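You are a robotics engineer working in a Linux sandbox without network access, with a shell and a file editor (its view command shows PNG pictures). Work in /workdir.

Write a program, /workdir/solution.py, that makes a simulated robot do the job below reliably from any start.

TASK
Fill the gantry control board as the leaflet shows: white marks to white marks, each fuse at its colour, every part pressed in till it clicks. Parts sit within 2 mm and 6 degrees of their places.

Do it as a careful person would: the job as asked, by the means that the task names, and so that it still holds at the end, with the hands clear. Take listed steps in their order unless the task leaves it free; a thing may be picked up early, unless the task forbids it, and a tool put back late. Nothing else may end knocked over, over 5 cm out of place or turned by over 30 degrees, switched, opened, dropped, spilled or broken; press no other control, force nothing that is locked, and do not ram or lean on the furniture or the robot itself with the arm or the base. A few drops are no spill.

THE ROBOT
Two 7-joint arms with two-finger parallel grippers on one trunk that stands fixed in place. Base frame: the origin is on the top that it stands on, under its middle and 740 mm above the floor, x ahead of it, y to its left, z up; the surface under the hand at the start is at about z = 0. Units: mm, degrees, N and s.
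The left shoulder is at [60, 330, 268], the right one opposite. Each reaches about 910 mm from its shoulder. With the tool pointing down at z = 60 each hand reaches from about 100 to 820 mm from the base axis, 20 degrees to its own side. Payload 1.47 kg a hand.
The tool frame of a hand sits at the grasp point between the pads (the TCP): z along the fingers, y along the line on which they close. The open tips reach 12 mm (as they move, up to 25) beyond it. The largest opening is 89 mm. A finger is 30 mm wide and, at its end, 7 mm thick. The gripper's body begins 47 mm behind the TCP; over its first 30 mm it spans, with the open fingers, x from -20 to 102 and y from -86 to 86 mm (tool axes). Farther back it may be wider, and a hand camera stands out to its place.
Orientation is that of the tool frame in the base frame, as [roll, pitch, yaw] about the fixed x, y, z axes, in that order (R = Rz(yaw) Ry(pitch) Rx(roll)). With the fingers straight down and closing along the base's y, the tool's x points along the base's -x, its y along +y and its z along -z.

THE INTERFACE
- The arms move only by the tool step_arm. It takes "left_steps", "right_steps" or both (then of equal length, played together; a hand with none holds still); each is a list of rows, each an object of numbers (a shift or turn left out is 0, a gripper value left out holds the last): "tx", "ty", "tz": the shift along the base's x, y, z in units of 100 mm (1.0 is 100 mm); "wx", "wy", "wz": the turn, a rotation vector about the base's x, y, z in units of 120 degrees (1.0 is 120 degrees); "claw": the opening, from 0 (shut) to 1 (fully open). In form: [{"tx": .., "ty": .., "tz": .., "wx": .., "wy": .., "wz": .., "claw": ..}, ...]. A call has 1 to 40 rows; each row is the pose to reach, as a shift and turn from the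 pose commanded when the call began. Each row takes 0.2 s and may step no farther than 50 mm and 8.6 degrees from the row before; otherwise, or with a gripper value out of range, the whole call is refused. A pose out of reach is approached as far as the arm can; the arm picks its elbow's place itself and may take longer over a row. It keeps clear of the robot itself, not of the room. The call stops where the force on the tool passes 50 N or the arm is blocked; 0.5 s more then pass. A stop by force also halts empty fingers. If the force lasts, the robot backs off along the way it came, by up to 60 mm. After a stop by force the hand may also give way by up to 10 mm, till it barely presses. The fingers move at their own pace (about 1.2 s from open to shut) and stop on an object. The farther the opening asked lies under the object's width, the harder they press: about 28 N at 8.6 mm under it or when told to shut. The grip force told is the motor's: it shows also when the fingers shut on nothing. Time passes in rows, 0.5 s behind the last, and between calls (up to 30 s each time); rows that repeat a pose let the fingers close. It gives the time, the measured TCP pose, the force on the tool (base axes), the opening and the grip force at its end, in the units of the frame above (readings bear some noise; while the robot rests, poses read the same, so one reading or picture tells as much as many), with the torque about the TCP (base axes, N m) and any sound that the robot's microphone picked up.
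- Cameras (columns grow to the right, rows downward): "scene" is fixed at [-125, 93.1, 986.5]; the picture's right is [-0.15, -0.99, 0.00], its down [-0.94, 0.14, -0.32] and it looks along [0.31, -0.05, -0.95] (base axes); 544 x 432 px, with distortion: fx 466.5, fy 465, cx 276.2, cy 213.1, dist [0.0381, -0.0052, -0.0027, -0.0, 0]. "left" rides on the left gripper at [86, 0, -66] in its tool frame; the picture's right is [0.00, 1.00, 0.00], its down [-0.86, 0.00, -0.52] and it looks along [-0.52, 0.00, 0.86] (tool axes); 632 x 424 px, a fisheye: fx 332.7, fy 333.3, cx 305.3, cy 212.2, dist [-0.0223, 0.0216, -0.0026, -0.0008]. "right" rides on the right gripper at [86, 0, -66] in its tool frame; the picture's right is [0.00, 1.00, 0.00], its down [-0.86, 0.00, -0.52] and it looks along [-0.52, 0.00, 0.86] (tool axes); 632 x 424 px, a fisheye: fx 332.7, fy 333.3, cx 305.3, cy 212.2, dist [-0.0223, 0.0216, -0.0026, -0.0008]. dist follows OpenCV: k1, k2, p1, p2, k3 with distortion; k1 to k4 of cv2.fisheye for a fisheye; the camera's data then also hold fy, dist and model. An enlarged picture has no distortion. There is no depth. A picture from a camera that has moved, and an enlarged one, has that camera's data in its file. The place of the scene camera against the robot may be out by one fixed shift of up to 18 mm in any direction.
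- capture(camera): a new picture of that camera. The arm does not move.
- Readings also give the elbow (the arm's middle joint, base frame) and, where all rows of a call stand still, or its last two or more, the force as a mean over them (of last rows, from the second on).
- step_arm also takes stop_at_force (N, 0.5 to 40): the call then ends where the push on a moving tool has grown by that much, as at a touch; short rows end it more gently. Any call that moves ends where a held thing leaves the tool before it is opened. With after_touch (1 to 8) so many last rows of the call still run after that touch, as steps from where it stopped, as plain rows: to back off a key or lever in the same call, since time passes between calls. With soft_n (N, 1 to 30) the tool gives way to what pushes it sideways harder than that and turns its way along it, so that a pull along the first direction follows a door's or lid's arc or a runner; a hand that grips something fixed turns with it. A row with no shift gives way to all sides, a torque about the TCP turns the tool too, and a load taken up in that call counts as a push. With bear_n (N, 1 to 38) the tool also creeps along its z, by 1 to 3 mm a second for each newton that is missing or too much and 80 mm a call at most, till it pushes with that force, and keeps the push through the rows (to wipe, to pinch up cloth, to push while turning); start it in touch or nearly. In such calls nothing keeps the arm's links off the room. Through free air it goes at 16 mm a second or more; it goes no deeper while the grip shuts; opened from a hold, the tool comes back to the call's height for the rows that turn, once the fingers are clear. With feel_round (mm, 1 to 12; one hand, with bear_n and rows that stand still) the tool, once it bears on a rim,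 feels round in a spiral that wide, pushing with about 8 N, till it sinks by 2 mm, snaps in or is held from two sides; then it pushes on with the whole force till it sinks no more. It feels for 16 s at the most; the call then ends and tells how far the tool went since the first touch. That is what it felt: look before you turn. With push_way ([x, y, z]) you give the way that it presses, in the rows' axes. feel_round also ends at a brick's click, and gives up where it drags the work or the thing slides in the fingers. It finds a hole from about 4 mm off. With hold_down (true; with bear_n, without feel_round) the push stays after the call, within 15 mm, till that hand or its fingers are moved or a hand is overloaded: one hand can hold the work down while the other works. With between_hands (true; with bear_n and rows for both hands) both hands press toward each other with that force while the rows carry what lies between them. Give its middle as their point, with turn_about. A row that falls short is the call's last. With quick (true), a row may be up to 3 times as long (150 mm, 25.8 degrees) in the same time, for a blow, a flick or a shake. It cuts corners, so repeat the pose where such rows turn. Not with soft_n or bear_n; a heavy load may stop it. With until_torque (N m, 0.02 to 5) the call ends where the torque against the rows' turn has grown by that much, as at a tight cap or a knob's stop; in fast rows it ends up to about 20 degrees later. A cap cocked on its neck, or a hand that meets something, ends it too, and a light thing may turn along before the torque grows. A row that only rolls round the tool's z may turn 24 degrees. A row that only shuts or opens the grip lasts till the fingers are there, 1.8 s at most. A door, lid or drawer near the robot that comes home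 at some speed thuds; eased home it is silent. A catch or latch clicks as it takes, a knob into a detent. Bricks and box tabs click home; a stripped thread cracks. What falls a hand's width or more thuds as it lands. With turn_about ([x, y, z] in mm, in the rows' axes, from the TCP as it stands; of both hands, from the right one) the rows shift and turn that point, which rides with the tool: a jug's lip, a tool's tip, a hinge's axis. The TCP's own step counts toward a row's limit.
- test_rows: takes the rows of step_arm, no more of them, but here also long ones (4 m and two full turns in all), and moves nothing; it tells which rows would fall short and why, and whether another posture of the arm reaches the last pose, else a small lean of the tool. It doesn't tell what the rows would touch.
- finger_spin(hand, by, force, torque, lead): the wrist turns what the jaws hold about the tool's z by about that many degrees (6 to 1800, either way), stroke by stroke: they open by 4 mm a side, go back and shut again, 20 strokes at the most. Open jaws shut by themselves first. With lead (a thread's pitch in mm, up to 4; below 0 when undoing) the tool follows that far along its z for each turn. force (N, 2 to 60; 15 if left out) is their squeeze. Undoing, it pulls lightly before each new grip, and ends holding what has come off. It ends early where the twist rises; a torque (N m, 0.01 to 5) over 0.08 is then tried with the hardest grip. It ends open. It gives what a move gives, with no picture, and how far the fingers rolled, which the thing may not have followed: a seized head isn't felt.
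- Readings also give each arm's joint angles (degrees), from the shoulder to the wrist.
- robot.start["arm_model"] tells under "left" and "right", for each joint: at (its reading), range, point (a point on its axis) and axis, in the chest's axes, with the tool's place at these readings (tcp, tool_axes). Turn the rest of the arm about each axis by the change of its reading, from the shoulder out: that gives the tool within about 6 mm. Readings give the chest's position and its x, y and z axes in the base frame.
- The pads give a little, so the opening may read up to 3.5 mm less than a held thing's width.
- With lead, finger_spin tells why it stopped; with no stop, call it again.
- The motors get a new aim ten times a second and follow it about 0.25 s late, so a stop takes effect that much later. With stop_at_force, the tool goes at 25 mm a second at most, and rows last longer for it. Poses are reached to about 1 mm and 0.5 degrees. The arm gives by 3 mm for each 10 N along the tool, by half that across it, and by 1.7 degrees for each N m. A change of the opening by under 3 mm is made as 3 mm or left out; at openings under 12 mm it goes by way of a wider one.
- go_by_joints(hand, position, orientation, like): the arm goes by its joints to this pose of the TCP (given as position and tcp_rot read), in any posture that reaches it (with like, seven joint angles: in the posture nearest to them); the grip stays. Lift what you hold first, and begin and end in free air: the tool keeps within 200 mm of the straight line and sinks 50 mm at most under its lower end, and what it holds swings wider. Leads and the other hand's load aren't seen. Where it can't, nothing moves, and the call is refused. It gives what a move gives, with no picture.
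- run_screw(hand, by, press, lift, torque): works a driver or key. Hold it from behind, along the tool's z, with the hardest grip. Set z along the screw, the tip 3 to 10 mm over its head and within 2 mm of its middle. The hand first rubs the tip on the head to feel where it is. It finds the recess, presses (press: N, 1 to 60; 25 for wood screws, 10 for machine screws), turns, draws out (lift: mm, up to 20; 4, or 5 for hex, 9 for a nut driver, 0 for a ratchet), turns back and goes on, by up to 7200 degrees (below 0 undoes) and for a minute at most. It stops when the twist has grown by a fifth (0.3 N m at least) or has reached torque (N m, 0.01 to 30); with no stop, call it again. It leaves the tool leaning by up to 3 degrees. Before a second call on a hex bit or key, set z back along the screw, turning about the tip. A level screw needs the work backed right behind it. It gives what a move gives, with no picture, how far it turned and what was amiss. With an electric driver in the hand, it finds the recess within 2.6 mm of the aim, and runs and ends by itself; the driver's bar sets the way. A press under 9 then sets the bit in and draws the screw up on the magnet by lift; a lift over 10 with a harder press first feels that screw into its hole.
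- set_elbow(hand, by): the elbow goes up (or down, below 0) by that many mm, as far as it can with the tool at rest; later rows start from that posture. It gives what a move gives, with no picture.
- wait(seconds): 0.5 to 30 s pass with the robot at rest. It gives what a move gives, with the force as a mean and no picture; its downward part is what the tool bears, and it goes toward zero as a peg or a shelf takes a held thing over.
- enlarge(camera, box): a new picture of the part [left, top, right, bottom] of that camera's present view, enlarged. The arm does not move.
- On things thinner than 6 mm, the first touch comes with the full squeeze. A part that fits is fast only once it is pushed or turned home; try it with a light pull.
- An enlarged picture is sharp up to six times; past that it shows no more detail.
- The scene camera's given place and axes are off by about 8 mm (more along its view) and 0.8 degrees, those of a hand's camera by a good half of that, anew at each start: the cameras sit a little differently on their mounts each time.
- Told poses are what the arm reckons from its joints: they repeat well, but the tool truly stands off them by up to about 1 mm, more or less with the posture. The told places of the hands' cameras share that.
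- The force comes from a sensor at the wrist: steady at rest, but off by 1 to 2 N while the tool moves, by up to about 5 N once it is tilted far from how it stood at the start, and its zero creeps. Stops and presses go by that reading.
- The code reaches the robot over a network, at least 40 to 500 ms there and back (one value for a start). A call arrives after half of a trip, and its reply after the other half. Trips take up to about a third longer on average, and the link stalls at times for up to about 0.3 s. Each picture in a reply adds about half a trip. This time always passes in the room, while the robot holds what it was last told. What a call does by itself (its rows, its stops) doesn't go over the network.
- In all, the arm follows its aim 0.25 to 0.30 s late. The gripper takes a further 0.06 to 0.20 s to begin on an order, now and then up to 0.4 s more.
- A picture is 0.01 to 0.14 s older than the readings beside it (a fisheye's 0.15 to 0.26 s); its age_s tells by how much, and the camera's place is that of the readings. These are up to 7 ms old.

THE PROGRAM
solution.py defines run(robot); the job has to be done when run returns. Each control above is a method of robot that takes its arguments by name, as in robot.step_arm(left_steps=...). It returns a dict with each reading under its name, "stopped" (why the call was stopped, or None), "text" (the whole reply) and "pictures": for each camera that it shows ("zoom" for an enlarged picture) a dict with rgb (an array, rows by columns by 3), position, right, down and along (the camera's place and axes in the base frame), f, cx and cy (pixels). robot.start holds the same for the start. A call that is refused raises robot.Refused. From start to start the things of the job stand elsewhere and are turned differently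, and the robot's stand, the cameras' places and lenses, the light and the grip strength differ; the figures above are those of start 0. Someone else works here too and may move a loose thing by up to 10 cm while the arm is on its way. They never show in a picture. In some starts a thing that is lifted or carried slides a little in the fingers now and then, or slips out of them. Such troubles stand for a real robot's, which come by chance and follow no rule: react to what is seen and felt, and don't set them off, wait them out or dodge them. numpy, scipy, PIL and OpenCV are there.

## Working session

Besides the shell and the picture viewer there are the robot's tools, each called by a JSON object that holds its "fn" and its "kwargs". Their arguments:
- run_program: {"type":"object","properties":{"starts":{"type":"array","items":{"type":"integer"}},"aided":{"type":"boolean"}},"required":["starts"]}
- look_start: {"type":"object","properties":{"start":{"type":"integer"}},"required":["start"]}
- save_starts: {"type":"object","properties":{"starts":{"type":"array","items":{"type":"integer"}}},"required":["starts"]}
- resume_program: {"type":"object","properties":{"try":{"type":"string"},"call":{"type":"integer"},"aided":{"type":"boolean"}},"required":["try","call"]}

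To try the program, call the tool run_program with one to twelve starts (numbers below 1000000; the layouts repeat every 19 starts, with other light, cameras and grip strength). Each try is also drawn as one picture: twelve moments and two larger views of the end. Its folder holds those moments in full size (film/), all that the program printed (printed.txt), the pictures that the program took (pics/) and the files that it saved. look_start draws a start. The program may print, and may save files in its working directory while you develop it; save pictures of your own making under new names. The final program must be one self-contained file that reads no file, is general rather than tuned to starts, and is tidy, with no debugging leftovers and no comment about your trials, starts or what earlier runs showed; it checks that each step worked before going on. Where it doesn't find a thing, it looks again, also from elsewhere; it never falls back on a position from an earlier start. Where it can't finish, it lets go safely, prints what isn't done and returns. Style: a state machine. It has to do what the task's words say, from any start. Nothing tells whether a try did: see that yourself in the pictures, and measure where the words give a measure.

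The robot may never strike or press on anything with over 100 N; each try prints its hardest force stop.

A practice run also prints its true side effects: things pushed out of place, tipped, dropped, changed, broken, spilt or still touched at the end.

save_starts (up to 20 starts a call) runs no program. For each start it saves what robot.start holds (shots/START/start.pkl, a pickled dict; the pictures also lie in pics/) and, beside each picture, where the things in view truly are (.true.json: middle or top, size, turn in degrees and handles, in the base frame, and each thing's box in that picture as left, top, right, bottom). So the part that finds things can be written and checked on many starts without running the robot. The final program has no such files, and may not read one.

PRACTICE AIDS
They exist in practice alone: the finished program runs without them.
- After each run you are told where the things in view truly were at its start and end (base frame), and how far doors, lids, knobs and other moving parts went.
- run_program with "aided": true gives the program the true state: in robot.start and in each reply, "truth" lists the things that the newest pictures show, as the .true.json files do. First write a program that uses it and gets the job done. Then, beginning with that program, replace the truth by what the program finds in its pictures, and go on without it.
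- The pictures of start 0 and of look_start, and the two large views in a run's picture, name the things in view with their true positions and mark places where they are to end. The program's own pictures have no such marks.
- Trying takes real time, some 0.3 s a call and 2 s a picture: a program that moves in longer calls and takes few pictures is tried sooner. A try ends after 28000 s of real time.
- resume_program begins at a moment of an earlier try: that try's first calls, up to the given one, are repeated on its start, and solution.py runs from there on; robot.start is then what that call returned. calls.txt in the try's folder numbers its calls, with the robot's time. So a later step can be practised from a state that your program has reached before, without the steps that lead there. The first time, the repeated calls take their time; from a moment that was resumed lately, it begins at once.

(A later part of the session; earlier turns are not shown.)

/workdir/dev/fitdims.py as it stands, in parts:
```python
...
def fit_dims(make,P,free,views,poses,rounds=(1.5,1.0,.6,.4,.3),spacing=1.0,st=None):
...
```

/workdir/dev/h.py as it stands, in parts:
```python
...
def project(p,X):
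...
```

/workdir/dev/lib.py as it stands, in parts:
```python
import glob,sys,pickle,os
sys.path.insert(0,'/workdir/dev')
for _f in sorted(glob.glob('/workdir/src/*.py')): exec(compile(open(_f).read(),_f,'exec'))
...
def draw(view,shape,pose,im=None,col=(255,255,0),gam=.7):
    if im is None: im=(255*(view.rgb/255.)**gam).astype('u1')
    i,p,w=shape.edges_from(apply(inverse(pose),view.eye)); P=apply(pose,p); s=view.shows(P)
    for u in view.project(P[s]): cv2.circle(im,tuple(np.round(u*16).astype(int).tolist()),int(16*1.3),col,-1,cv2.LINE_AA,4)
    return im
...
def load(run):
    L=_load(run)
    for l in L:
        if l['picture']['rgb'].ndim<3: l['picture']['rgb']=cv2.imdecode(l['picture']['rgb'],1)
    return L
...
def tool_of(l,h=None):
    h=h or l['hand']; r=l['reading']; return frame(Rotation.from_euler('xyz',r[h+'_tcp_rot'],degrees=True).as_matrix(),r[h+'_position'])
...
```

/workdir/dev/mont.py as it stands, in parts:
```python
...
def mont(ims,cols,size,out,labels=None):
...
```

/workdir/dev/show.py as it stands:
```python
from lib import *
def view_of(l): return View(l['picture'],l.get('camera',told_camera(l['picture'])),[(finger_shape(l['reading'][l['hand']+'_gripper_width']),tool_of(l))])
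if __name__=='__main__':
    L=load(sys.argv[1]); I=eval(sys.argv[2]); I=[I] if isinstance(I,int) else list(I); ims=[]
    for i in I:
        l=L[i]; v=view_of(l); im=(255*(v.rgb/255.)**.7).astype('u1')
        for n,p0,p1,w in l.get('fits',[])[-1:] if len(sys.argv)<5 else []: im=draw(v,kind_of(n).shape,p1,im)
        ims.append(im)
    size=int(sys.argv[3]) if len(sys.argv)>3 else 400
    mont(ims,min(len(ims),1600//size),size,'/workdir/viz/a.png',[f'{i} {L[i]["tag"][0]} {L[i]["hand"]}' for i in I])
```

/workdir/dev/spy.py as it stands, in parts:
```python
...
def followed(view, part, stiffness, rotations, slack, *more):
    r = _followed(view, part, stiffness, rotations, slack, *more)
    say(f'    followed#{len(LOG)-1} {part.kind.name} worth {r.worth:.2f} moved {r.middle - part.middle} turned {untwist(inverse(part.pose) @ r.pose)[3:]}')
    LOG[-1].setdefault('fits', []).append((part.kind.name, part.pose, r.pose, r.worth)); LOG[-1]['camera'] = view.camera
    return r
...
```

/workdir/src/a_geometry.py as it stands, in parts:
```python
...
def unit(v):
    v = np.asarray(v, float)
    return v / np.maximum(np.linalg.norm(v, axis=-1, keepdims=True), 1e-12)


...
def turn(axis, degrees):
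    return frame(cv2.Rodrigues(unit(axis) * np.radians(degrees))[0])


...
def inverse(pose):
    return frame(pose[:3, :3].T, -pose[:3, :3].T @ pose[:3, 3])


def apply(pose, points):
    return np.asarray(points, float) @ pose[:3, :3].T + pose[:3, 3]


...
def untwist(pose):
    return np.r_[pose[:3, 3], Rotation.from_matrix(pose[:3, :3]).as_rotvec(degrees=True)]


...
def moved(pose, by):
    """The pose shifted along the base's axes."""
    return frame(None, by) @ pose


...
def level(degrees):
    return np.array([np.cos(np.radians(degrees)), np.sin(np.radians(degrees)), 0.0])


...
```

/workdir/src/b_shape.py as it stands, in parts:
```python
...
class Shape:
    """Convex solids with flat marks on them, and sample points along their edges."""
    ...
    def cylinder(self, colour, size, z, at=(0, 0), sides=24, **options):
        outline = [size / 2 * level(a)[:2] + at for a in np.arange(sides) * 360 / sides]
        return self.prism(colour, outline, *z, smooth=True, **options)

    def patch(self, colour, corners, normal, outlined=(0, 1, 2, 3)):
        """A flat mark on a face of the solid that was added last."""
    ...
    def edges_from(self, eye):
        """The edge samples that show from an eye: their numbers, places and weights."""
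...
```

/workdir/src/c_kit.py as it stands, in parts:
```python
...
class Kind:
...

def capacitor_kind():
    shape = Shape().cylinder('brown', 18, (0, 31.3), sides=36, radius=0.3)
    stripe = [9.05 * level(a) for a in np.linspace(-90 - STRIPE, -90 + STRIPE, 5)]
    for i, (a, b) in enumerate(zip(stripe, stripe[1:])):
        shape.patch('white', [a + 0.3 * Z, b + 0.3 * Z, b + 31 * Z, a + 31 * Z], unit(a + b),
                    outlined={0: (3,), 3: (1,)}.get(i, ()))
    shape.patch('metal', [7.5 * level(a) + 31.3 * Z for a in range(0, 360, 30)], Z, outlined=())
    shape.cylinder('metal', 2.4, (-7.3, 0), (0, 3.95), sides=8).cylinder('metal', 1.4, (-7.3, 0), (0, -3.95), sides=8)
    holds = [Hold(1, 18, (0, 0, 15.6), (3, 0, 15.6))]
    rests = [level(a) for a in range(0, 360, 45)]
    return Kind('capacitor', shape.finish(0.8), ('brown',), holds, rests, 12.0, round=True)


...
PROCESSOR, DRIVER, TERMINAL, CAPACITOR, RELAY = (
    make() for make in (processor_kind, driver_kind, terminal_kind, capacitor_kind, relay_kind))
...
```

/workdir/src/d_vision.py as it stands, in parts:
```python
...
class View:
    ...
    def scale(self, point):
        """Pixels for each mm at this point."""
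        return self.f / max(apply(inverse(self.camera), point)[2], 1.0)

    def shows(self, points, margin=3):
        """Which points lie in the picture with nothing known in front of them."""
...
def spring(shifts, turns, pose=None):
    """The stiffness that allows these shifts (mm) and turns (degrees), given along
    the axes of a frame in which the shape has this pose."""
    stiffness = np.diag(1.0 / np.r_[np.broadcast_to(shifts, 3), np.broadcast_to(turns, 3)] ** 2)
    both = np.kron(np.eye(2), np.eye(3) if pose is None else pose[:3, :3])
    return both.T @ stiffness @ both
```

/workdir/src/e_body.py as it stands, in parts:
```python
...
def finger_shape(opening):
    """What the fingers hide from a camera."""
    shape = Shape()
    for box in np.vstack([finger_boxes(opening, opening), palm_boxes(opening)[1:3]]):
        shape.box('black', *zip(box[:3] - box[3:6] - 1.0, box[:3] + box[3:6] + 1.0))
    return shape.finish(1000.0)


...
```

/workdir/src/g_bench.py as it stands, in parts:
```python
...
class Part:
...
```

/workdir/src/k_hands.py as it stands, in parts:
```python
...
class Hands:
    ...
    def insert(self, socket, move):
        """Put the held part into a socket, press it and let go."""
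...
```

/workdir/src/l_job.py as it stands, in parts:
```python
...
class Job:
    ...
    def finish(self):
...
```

View /workdir/viz/a.png

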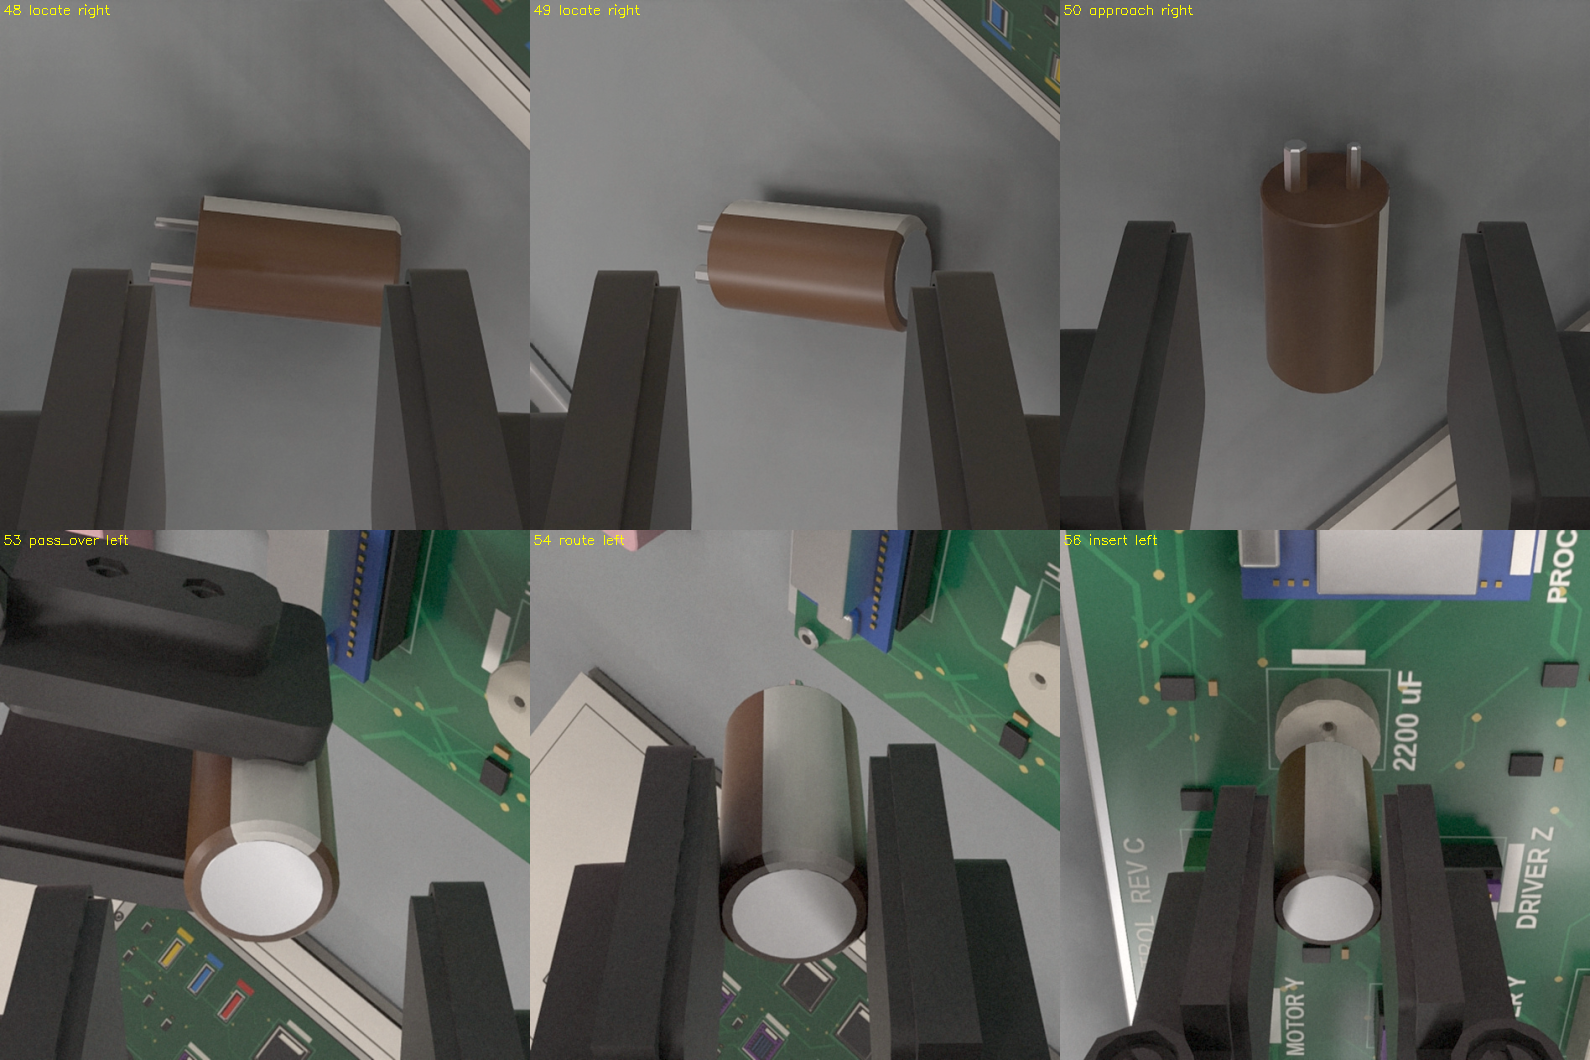

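```bash
cd /workdir/dev; cat > /tmp/fc.py <<'E'
import sys; sys.path.insert(0,'/workdir/dev')
from fitdims import *
from show import view_of
L=load('021_start4')
def make(P):
    shape = Shape().cylinder('brown', P['d'], (0, P['h1']), sides=36)
    stripe = [(P['d']/2+.12) * level(a) for a in np.linspace(-90 - 10*P['s'], -90 + 10*P['s'], 7)]
    for i, (a, b) in enumerate(zip(stripe, stripe[1:])):
        shape.patch('white', [a + 0.3 * Z, b + 0.3 * Z, b + P['h1'] * Z, a + P['h1'] * Z], unit(a + b), outlined={0: (3,), 5: (1,)}.get(i, ()))
    shape.cylinder('metal', P['dd'], (P['h2']-.3,P['h2']), foot=False)
    shape.cylinder('metal', P['p1'], (-P['L'], 0), (0, P['y1']), sides=8).cylinder('metal', P['p2'], (-P['L'], 0), (0, -P['y2']), sides=8)
    return shape
P=dict(d=18,h1=30.5,h2=32,dd=15,s=4,p1=2.4,p2=1.4,L=7.5,y1=3.95,y2=3.95)
K=Kind('capacitor',make(P).finish(.8),('brown',),CAPACITOR.holds,CAPACITOR.rests,12,round=True)
I=[48,49,50,51,52,53,54,55,56]; V=[view_of(L[i]) for i in I]; poses=[]
for i,v in zip(I,V):
    l=L[i]; p=(L[50]['fits'][0][2] if i<50 else l['fits'][-1][1] if i==53 else l['fits'][-1][2])
    if i<50: v.camera=tool_of(l)@inverse(tool_of(L[50]))@L[50]['camera']
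    if i==53: v.blockers.append((finger_shape(18),tool_of(l,'right')))
    part=Part(K,p); best=None
    ray=unit(part.middle-v.eye)
    for d in (0,2,4):
        q=Part(K,moved(p,d*ray)); r=followed(v,q,spring(2,3),[turn(p[:3,2],a) for a in range(-30,31,10)],3)
        if best is None or r.worth>best.worth: best=r
    print(i,round(best.worth,2),untwist(inverse(p)@best.pose)); poses.append(best.pose)
P,poses=fit_dims(make,P,[k for k in P if k!='d'],V,poses,spacing=.8)
sh=make(P).finish(.8)
for i,p in zip(I,poses): print(i, untwist(inverse(tool_of(L[i]))@p), apply(inverse(tool_of(L[i])),apply(p,(0,0,32))))
mont([draw(v,sh,p) for v,p in zip(V,poses)],3,530,'/workdir/viz/a.png',[str(i) for i in I])
E
python /tmp/fc.py; grep -h -A12 capacitor /workdir/shots/4/pics/000_scene.true.json | head -30; python -c "
import json
for t in json.load(open('/workdir/shots/4/pics/000_scene.true.json'))['things']: print(t)" | cut -c1-250 | head -20
```

```text
48 0.72 [ -0.07   0.18  -0.36   0.21   0.48 -17.5 ]
49 0.47 [  1.13  -0.17   0.74   0.18  -0.42 -17.45]
50 0.7 [ -0.49   0.07   0.65  -0.01   1.23 -17.2 ]
51 0.24 [  1.12  -0.56  -0.75   0.01  -0.59 -12.84]
52 0.17 [  0.88  -0.53  -0.72   0.13  -0.16 -12.36]
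53 0.2 [  0.71  -0.21  -0.86   0.51  -0.15 -18.01]
54 0.39 [ -0.02   0.76  -0.79   0.58   0.09 -17.92]
55 0.36 [  0.1    2.61  -4.22  -3.68  -1.57 -15.67]
56 0.36 [  0.13   1.52  -2.52  -2.15  -1.5  -16.12]
h1=30.72(0.08)  h2=32.40(0.09)  dd=14.32(0.06)  s=3.57(0.01)  p1=2.31(0.04)  p2=1.38(0.04)  L=7.20(0.06)  y1=3.77(0.03)  y2=4.12(0.03)
48 [-42.47 -11.54 105.2  -84.44  45.24  53.5 ] [-46.11  20.24 104.57]
49 [-45.45  -9.37 109.05 -94.22  70.67  30.8 ] [-39.21  18.86  95.34]
50 [   3.37   -0.03   46.52  127.34   -0.8  -126.22] [-28.63  -0.11  46.23]
51 [   4.3     0.16   19.16  126.     -2.51 -126.05] [-27.7    0.11  19.18]
52 [   4.48    0.21   19.18  126.1    -2.57 -125.97] [-27.52   0.18  19.15]
53 [   1.14   -0.73   74.28  140.22 -110.88   -4.4 ] [-0.5  -0.27 42.33]
54 [  -6.28   -0.56   52.22 -139.66  112.29    1.68] [-6.47  0.15 20.23]
55 [  -6.12   -0.64   52.08 -140.07  111.61    1.55] [-6.24  0.1  20.08]
56 [  -6.13   -0.62   52.08 -139.93  111.77    1.57] [-6.26  0.12 20.09]
{"time_s": 0.0, "things": [{"name": "purple stepper driver", "centre": [368.0, 275.0, 12.0], "size": [20.0, 23.0, 23.0], "yaw": -123.0, "tilt": 0, "foot_top_z": [0.0, 23.0], "box": [156, 204, 172, 220]}, {"name": "green terminal block", "centre": [449.0, -266.0, 12.0], "size": [22.0, 13.0, 24.0], "yaw": 97.0, "tilt": 0, "foot_top_z": [0.0, 24.0], "box": [437, 171, 451, 182]}, {"name": "purple stepper driver", "centre": [424.0, 258.0, 12.0], "size": [20.0, 23.0, 23.0], "yaw": 77.0, "tilt": 0, "foot_top_z": [0.0, 23.0], "box": [168, 180, 182, 194]}, {"name": "green terminal block", "centre": [403.0, -23.0, 7.0], "size": [22.0, 13.0, 24.0], "yaw": 89.0, "tilt": 90, "foot_top_z": [0.0, 13.0], "box": [313, 191, 326, 204]}, {"name": "purple stepper driver", "centre": [167.0, 234.0, 12.0], "size":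 [20.0, 23.0, 23.0], "yaw": 119.0, "tilt": 0, "foot_top_z": [0.0, 23.0], "box": [169, 307, 185, 324]}, {"name": "green terminal block", "centre": [426.0, -159.0, 12.0], "size": [22.0, 13.0, 24.0], "yaw": -113.0, "tilt": 0, "foot_top_z": [0.0, 24.0], "box": [382, 180, 397, 193]}, {"name": "red fuse", "centre": [132.0, 13.0, 3.0], "size": [5.0, 19.0, 20.0], "yaw": 177.0, "tilt": 90, "foot_top_z": [0.0, 5.0], "box": [297, 331, 309, 343]}, {"name": "blue fuse", "centre": [246.0, -140.0, 3.0], "size": [5.0, 19.0, 20.0], "yaw": 121.0, "tilt": 90, "foot_top_z": [0.0, 5.0], "box": [378, 270, 392, 282]}, {"name": "yellow fuse", "centre": [153.0, -71.0, 3.0], "size": [5.0, 19.0, 20.0], "yaw": -120.0, "tilt": 90, "foot_top_z": [0.0, 5.0], "box": [343, 320, 358, 333]}, {"name": "black relay", "centre": [301.0, 215.0, 18.0], "size": [27.0, 27.0, 35.0], "yaw": 177.0, "tilt": 0, "foot_top_z": [0.0, 35.0], "box": [184, 232, 201, 252]}, {"name": "black relay", "centre": [239.0, 209.0, 18.0], "size": [27.0, 27.0, 35.0], "yaw": -5.0, "tilt": 0, "foot_top_z": [0.0, 35.0], "box": [184, 264, 203, 283]}, {"name": "blue processor module", "centre": [483.0, 329.0, 10.0], "size": [22.0, 50.0, 19.0], "yaw": 140.0, "tilt": 0, "foot_top_z": [0.0, 19.0], "box": [129, 150, 155, 171]}, {"name": "brown capacitor", "centre": [438.0, -80.0, 9.0], "size": [18.0, 18.0, 39.0], "yaw": 39.0, "tilt": 90, "foot_top_z": [0.0, 18.0], "box": [339, 173, 359, 190]}, {"name": "control board leaflet", "centre": [577.0, 33.0, 133.0], "size": [420.0, 193.0, 265.0], "yaw": -90.0, "tilt": 0, "foot_top_z": [0.0, 265.0], "box": [172, 7, 418, 165]}, {"name": "pink parts holder", "centre": [335.0, -195.0, 8.0], "size": [132.0, 96.0, 16.0], "yaw": -90.0, "tilt": 0, "foot_top_z": [0.0, 16.0], "box": [374, 206, 451, 256]}, {"name":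 "dark output flange", "centre": [302.0, 550.0, 26.0], "size": [50.0, 50.0, 52.0], "yaw": -80.0, "tilt": 0, "foot_top_z": [0.0, 53.0]}]}
{'name': 'purple stepper driver', 'centre': [368.0, 275.0, 12.0], 'size': [20.0, 23.0, 23.0], 'yaw': -123.0, 'tilt': 0, 'foot_top_z': [0.0, 23.0], 'box': [156, 204, 172, 220]}
{'name': 'green terminal block', 'centre': [449.0, -266.0, 12.0], 'size': [22.0, 13.0, 24.0], 'yaw': 97.0, 'tilt': 0, 'foot_top_z': [0.0, 24.0], 'box': [437, 171, 451, 182]}
{'name': 'purple stepper driver', 'centre': [424.0, 258.0, 12.0], 'size': [20.0, 23.0, 23.0], 'yaw': 77.0, 'tilt': 0, 'foot_top_z': [0.0, 23.0], 'box': [168, 180, 182, 194]}
{'name': 'green terminal block', 'centre': [403.0, -23.0, 7.0], 'size': [22.0, 13.0, 24.0], 'yaw': 89.0, 'tilt': 90, 'foot_top_z': [0.0, 13.0], 'box': [313, 191, 326, 204]}
{'name': 'purple stepper driver', 'centre': [167.0, 234.0, 12.0], 'size': [20.0, 23.0, 23.0], 'yaw': 119.0, 'tilt': 0, 'foot_top_z': [0.0, 23.0], 'box': [169, 307, 185, 324]}
{'name': 'green terminal block', 'centre': [426.0, -159.0, 12.0], 'size': [22.0, 13.0, 24.0], 'yaw': -113.0, 'tilt': 0, 'foot_top_z': [0.0, 24.0], 'box': [382, 180, 397, 193]}
{'name': 'red fuse', 'centre': [132.0, 13.0, 3.0], 'size': [5.0, 19.0, 20.0], 'yaw': 177.0, 'tilt': 90, 'foot_top_z': [0.0, 5.0], 'box': [297, 331, 309, 343]}
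{'name': 'blue fuse', 'centre': [246.0, -140.0, 3.0], 'size': [5.0, 19.0, 20.0], 'yaw': 121.0, 'tilt': 90, 'foot_top_z': [0.0, 5.0], 'box': [378, 270, 392, 282]}
{'name': 'yellow fuse', 'centre': [153.0, -71.0, 3.0], 'size': [5.0, 19.0, 20.0], 'yaw': -120.0, 'tilt': 90, 'foot_top_z': [0.0, 5.0], 'box': [343, 320, 358, 333]}
{'name': 'black relay', 'centre': [301.0, 215.0, 18.0], 'size': [27.0, 27.0, 35.0], 'yaw': 177.0, 'tilt': 0, 'foot_top_z': [0.0, 35.0], 'box': [184, 232, 201, 252]}
{'name': 'black relay', 'centre': [239.0, 209.0, 18.0], 'size': [27.0, 27.0, 35.0], 'yaw': -5.0, 'tilt': 0, 'foot_top_z': [0.0, 35.0], 'box': [184, 264, 203, 283]}
{'name': 'blue processor module', 'centre': [483.0, 329.0, 10.0], 'size': [22.0, 50.0, 19.0], 'yaw': 140.0, 'tilt': 0, 'foot_top_z': [0.0, 19.0], 'box': [129, 150, 155, 171]}
{'name': 'brown capacitor', 'centre': [438.0, -80.0, 9.0], 'size': [18.0, 18.0, 39.0], 'yaw': 39.0, 'tilt': 90, 'foot_top_z': [0.0, 18.0], 'box': [339, 173, 359, 190]}
{'name': 'control board leaflet', 'centre': [577.0, 33.0, 133.0], 'size': [420.0, 193.0, 265.0], 'yaw': -90.0, 'tilt': 0, 'foot_top_z': [0.0, 265.0], 'box': [172, 7, 418, 165]}
{'name': 'pink parts holder', 'centre': [335.0, -195.0, 8.0], 'size': [132.0, 96.0, 16.0], 'yaw': -90.0, 'tilt': 0, 'foot_top_z': [0.0, 16.0], 'box': [374, 206, 451, 256]}
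{'name': 'dark output flange', 'centre': [302.0, 550.0, 26.0], 'size': [50.0, 50.0, 52.0], 'yaw': -80.0, 'tilt': 0, 'foot_top_z': [0.0, 53.0]}
```

View /workdir/viz/a.png

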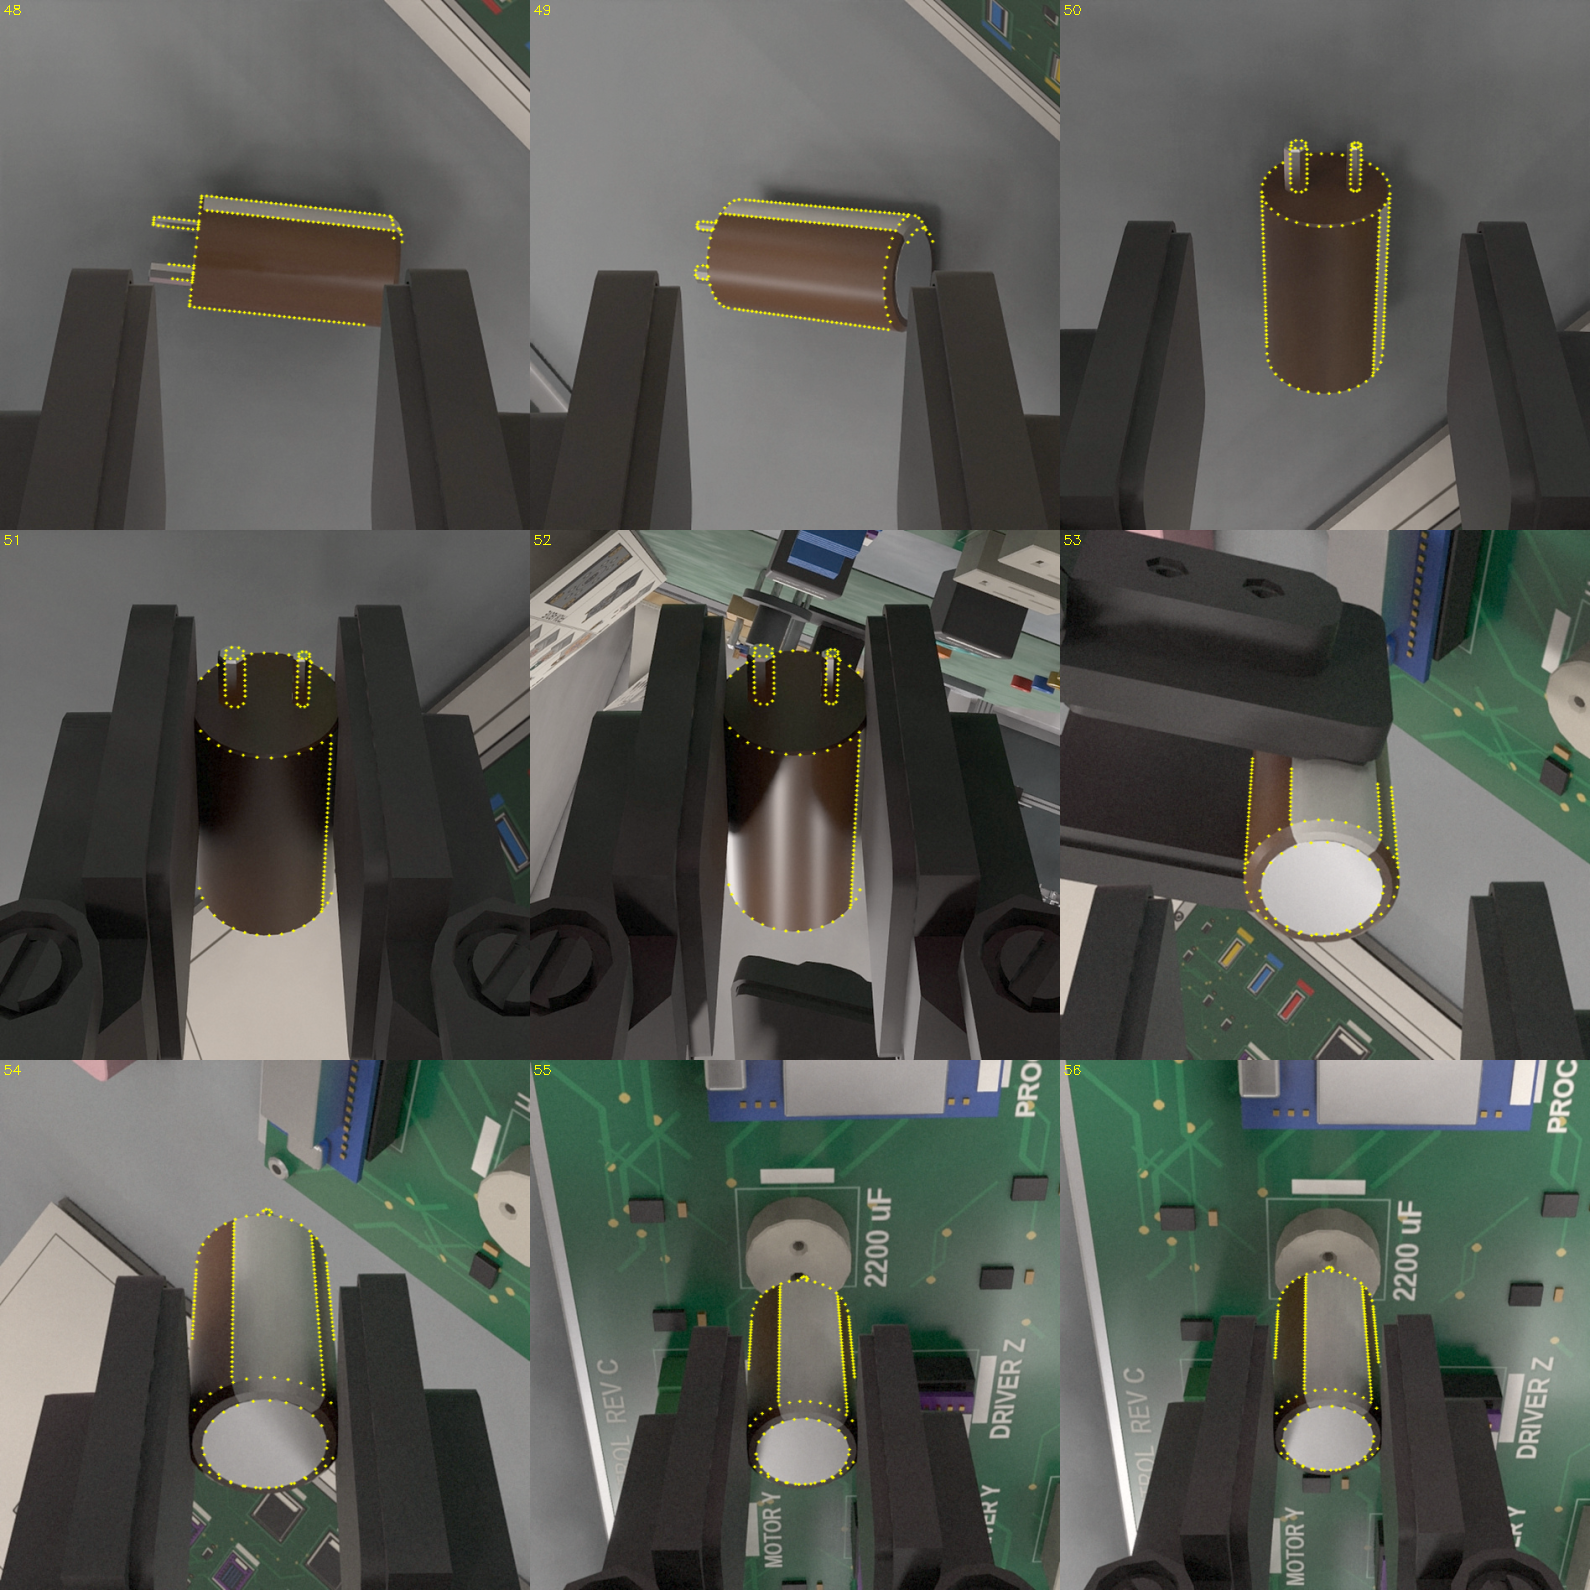

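```bash
cd /workdir/dev; python - <<'E'
s=open('/tmp/fc.py').read()
s=s.replace("s=4,p1=2.4,p2=1.4,L=7.5,y1=3.95,y2=3.95","s=3.6,p1=2.6,p2=1.6,L=7,y1=4,y2=4").replace("[k for k in P if k!='d'],V,poses,","['h1','dd','s','p1','p2','y1','y2'],V,poses,rounds=(.6,.4,.3,.3),")
s=s[:s.index('mont(')]+'''
ims=[]
for k in (0,2,3,5,6,8):
    v,p=V[k],poses[k]; c=v.project(apply(p,sh.middle)); r=int(24*v.scale(apply(p,sh.middle))); z=3
    M=np.array([[z,0,-z*(c[0]-r)],[0,z,-z*(c[1]-r)]]); im=cv2.warpAffine((255*(v.rgb/255.)**.6).astype('u1'),M,(2*r*z,2*r*z),flags=cv2.INTER_CUBIC)
    i,q,w=sh.edges_from(apply(inverse(p),v.eye)); Q=apply(p,q)
    for u in v.project(Q[v.shows(Q)])@M[:,:2].T+M[:,2]: cv2.circle(im,tuple(np.round(u).astype(int).tolist()),2,(255,255,0),-1,cv2.LINE_AA)
    ims.append(im)
mont(ims,3,530,'/workdir/viz/a.png')
'''
open('/tmp/fc.py','w').write(s)
E
python /tmp/fc.py
```

```text
48 0.74 [ -0.17   0.24  -0.35   0.3    0.47 -13.45]
49 0.48 [  1.06  -0.12   0.5   -0.03  -0.96 -13.65]
50 0.7 [ -0.5    0.14   0.31   0.28   2.06 -13.49]
51 0.24 [ -0.25  -0.1    0.25   0.13   1.05 -11.37]
52 0.17 [ 0.98 -0.5  -0.96  0.01  0.18 -9.37]
53 0.26 [  0.77   0.28  -0.11   0.45  -0.38 -12.48]
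54 0.56 [ -0.15   2.79  -3.82  -0.47  -0.15 -12.13]
55 0.5 [  0.09   2.04  -3.2   -2.53  -1.5  -11.51]
56 0.46 [  0.12   1.53  -2.62  -2.36  -1.57 -11.67]
h1=30.38(0.05)  dd=14.43(0.06)  s=3.56(0.01)  p1=2.34(0.04)  p2=1.40(0.04)  y1=3.81(0.03)  y2=4.12(0.03)
48 [-42.48 -11.55 105.21 -84.4   45.26  53.57] [-46.13  20.24 104.6 ]
49 [-45.21  -9.45 108.75 -93.87  69.99  31.81] [-39.32  19.05  95.45]
50 [   3.13   -0.02   47.05  129.14   -0.79 -124.32] [-28.84  -0.12  45.83]
51 [   3.94    0.19   19.84  127.68   -2.42 -124.36] [-28.05   0.09  19.  ]
52 [   4.59    0.24   19.14  126.54   -3.01 -125.03] [-27.41   0.17  18.76]
53 [   0.03   -0.75   72.61 -140.49  111.1     0.55] [ 0.18 -0.24 40.61]
54 [  -5.98   -0.56   51.85 -139.83  112.59    2.41] [-6.49  0.18 19.86]
55 [  -5.83   -0.64   51.72 -140.3   111.88    2.32] [-6.29  0.11 19.73]
56 [  -5.89   -0.62   51.74 -140.08  112.07    2.27] [-6.31  0.14 19.75]
```

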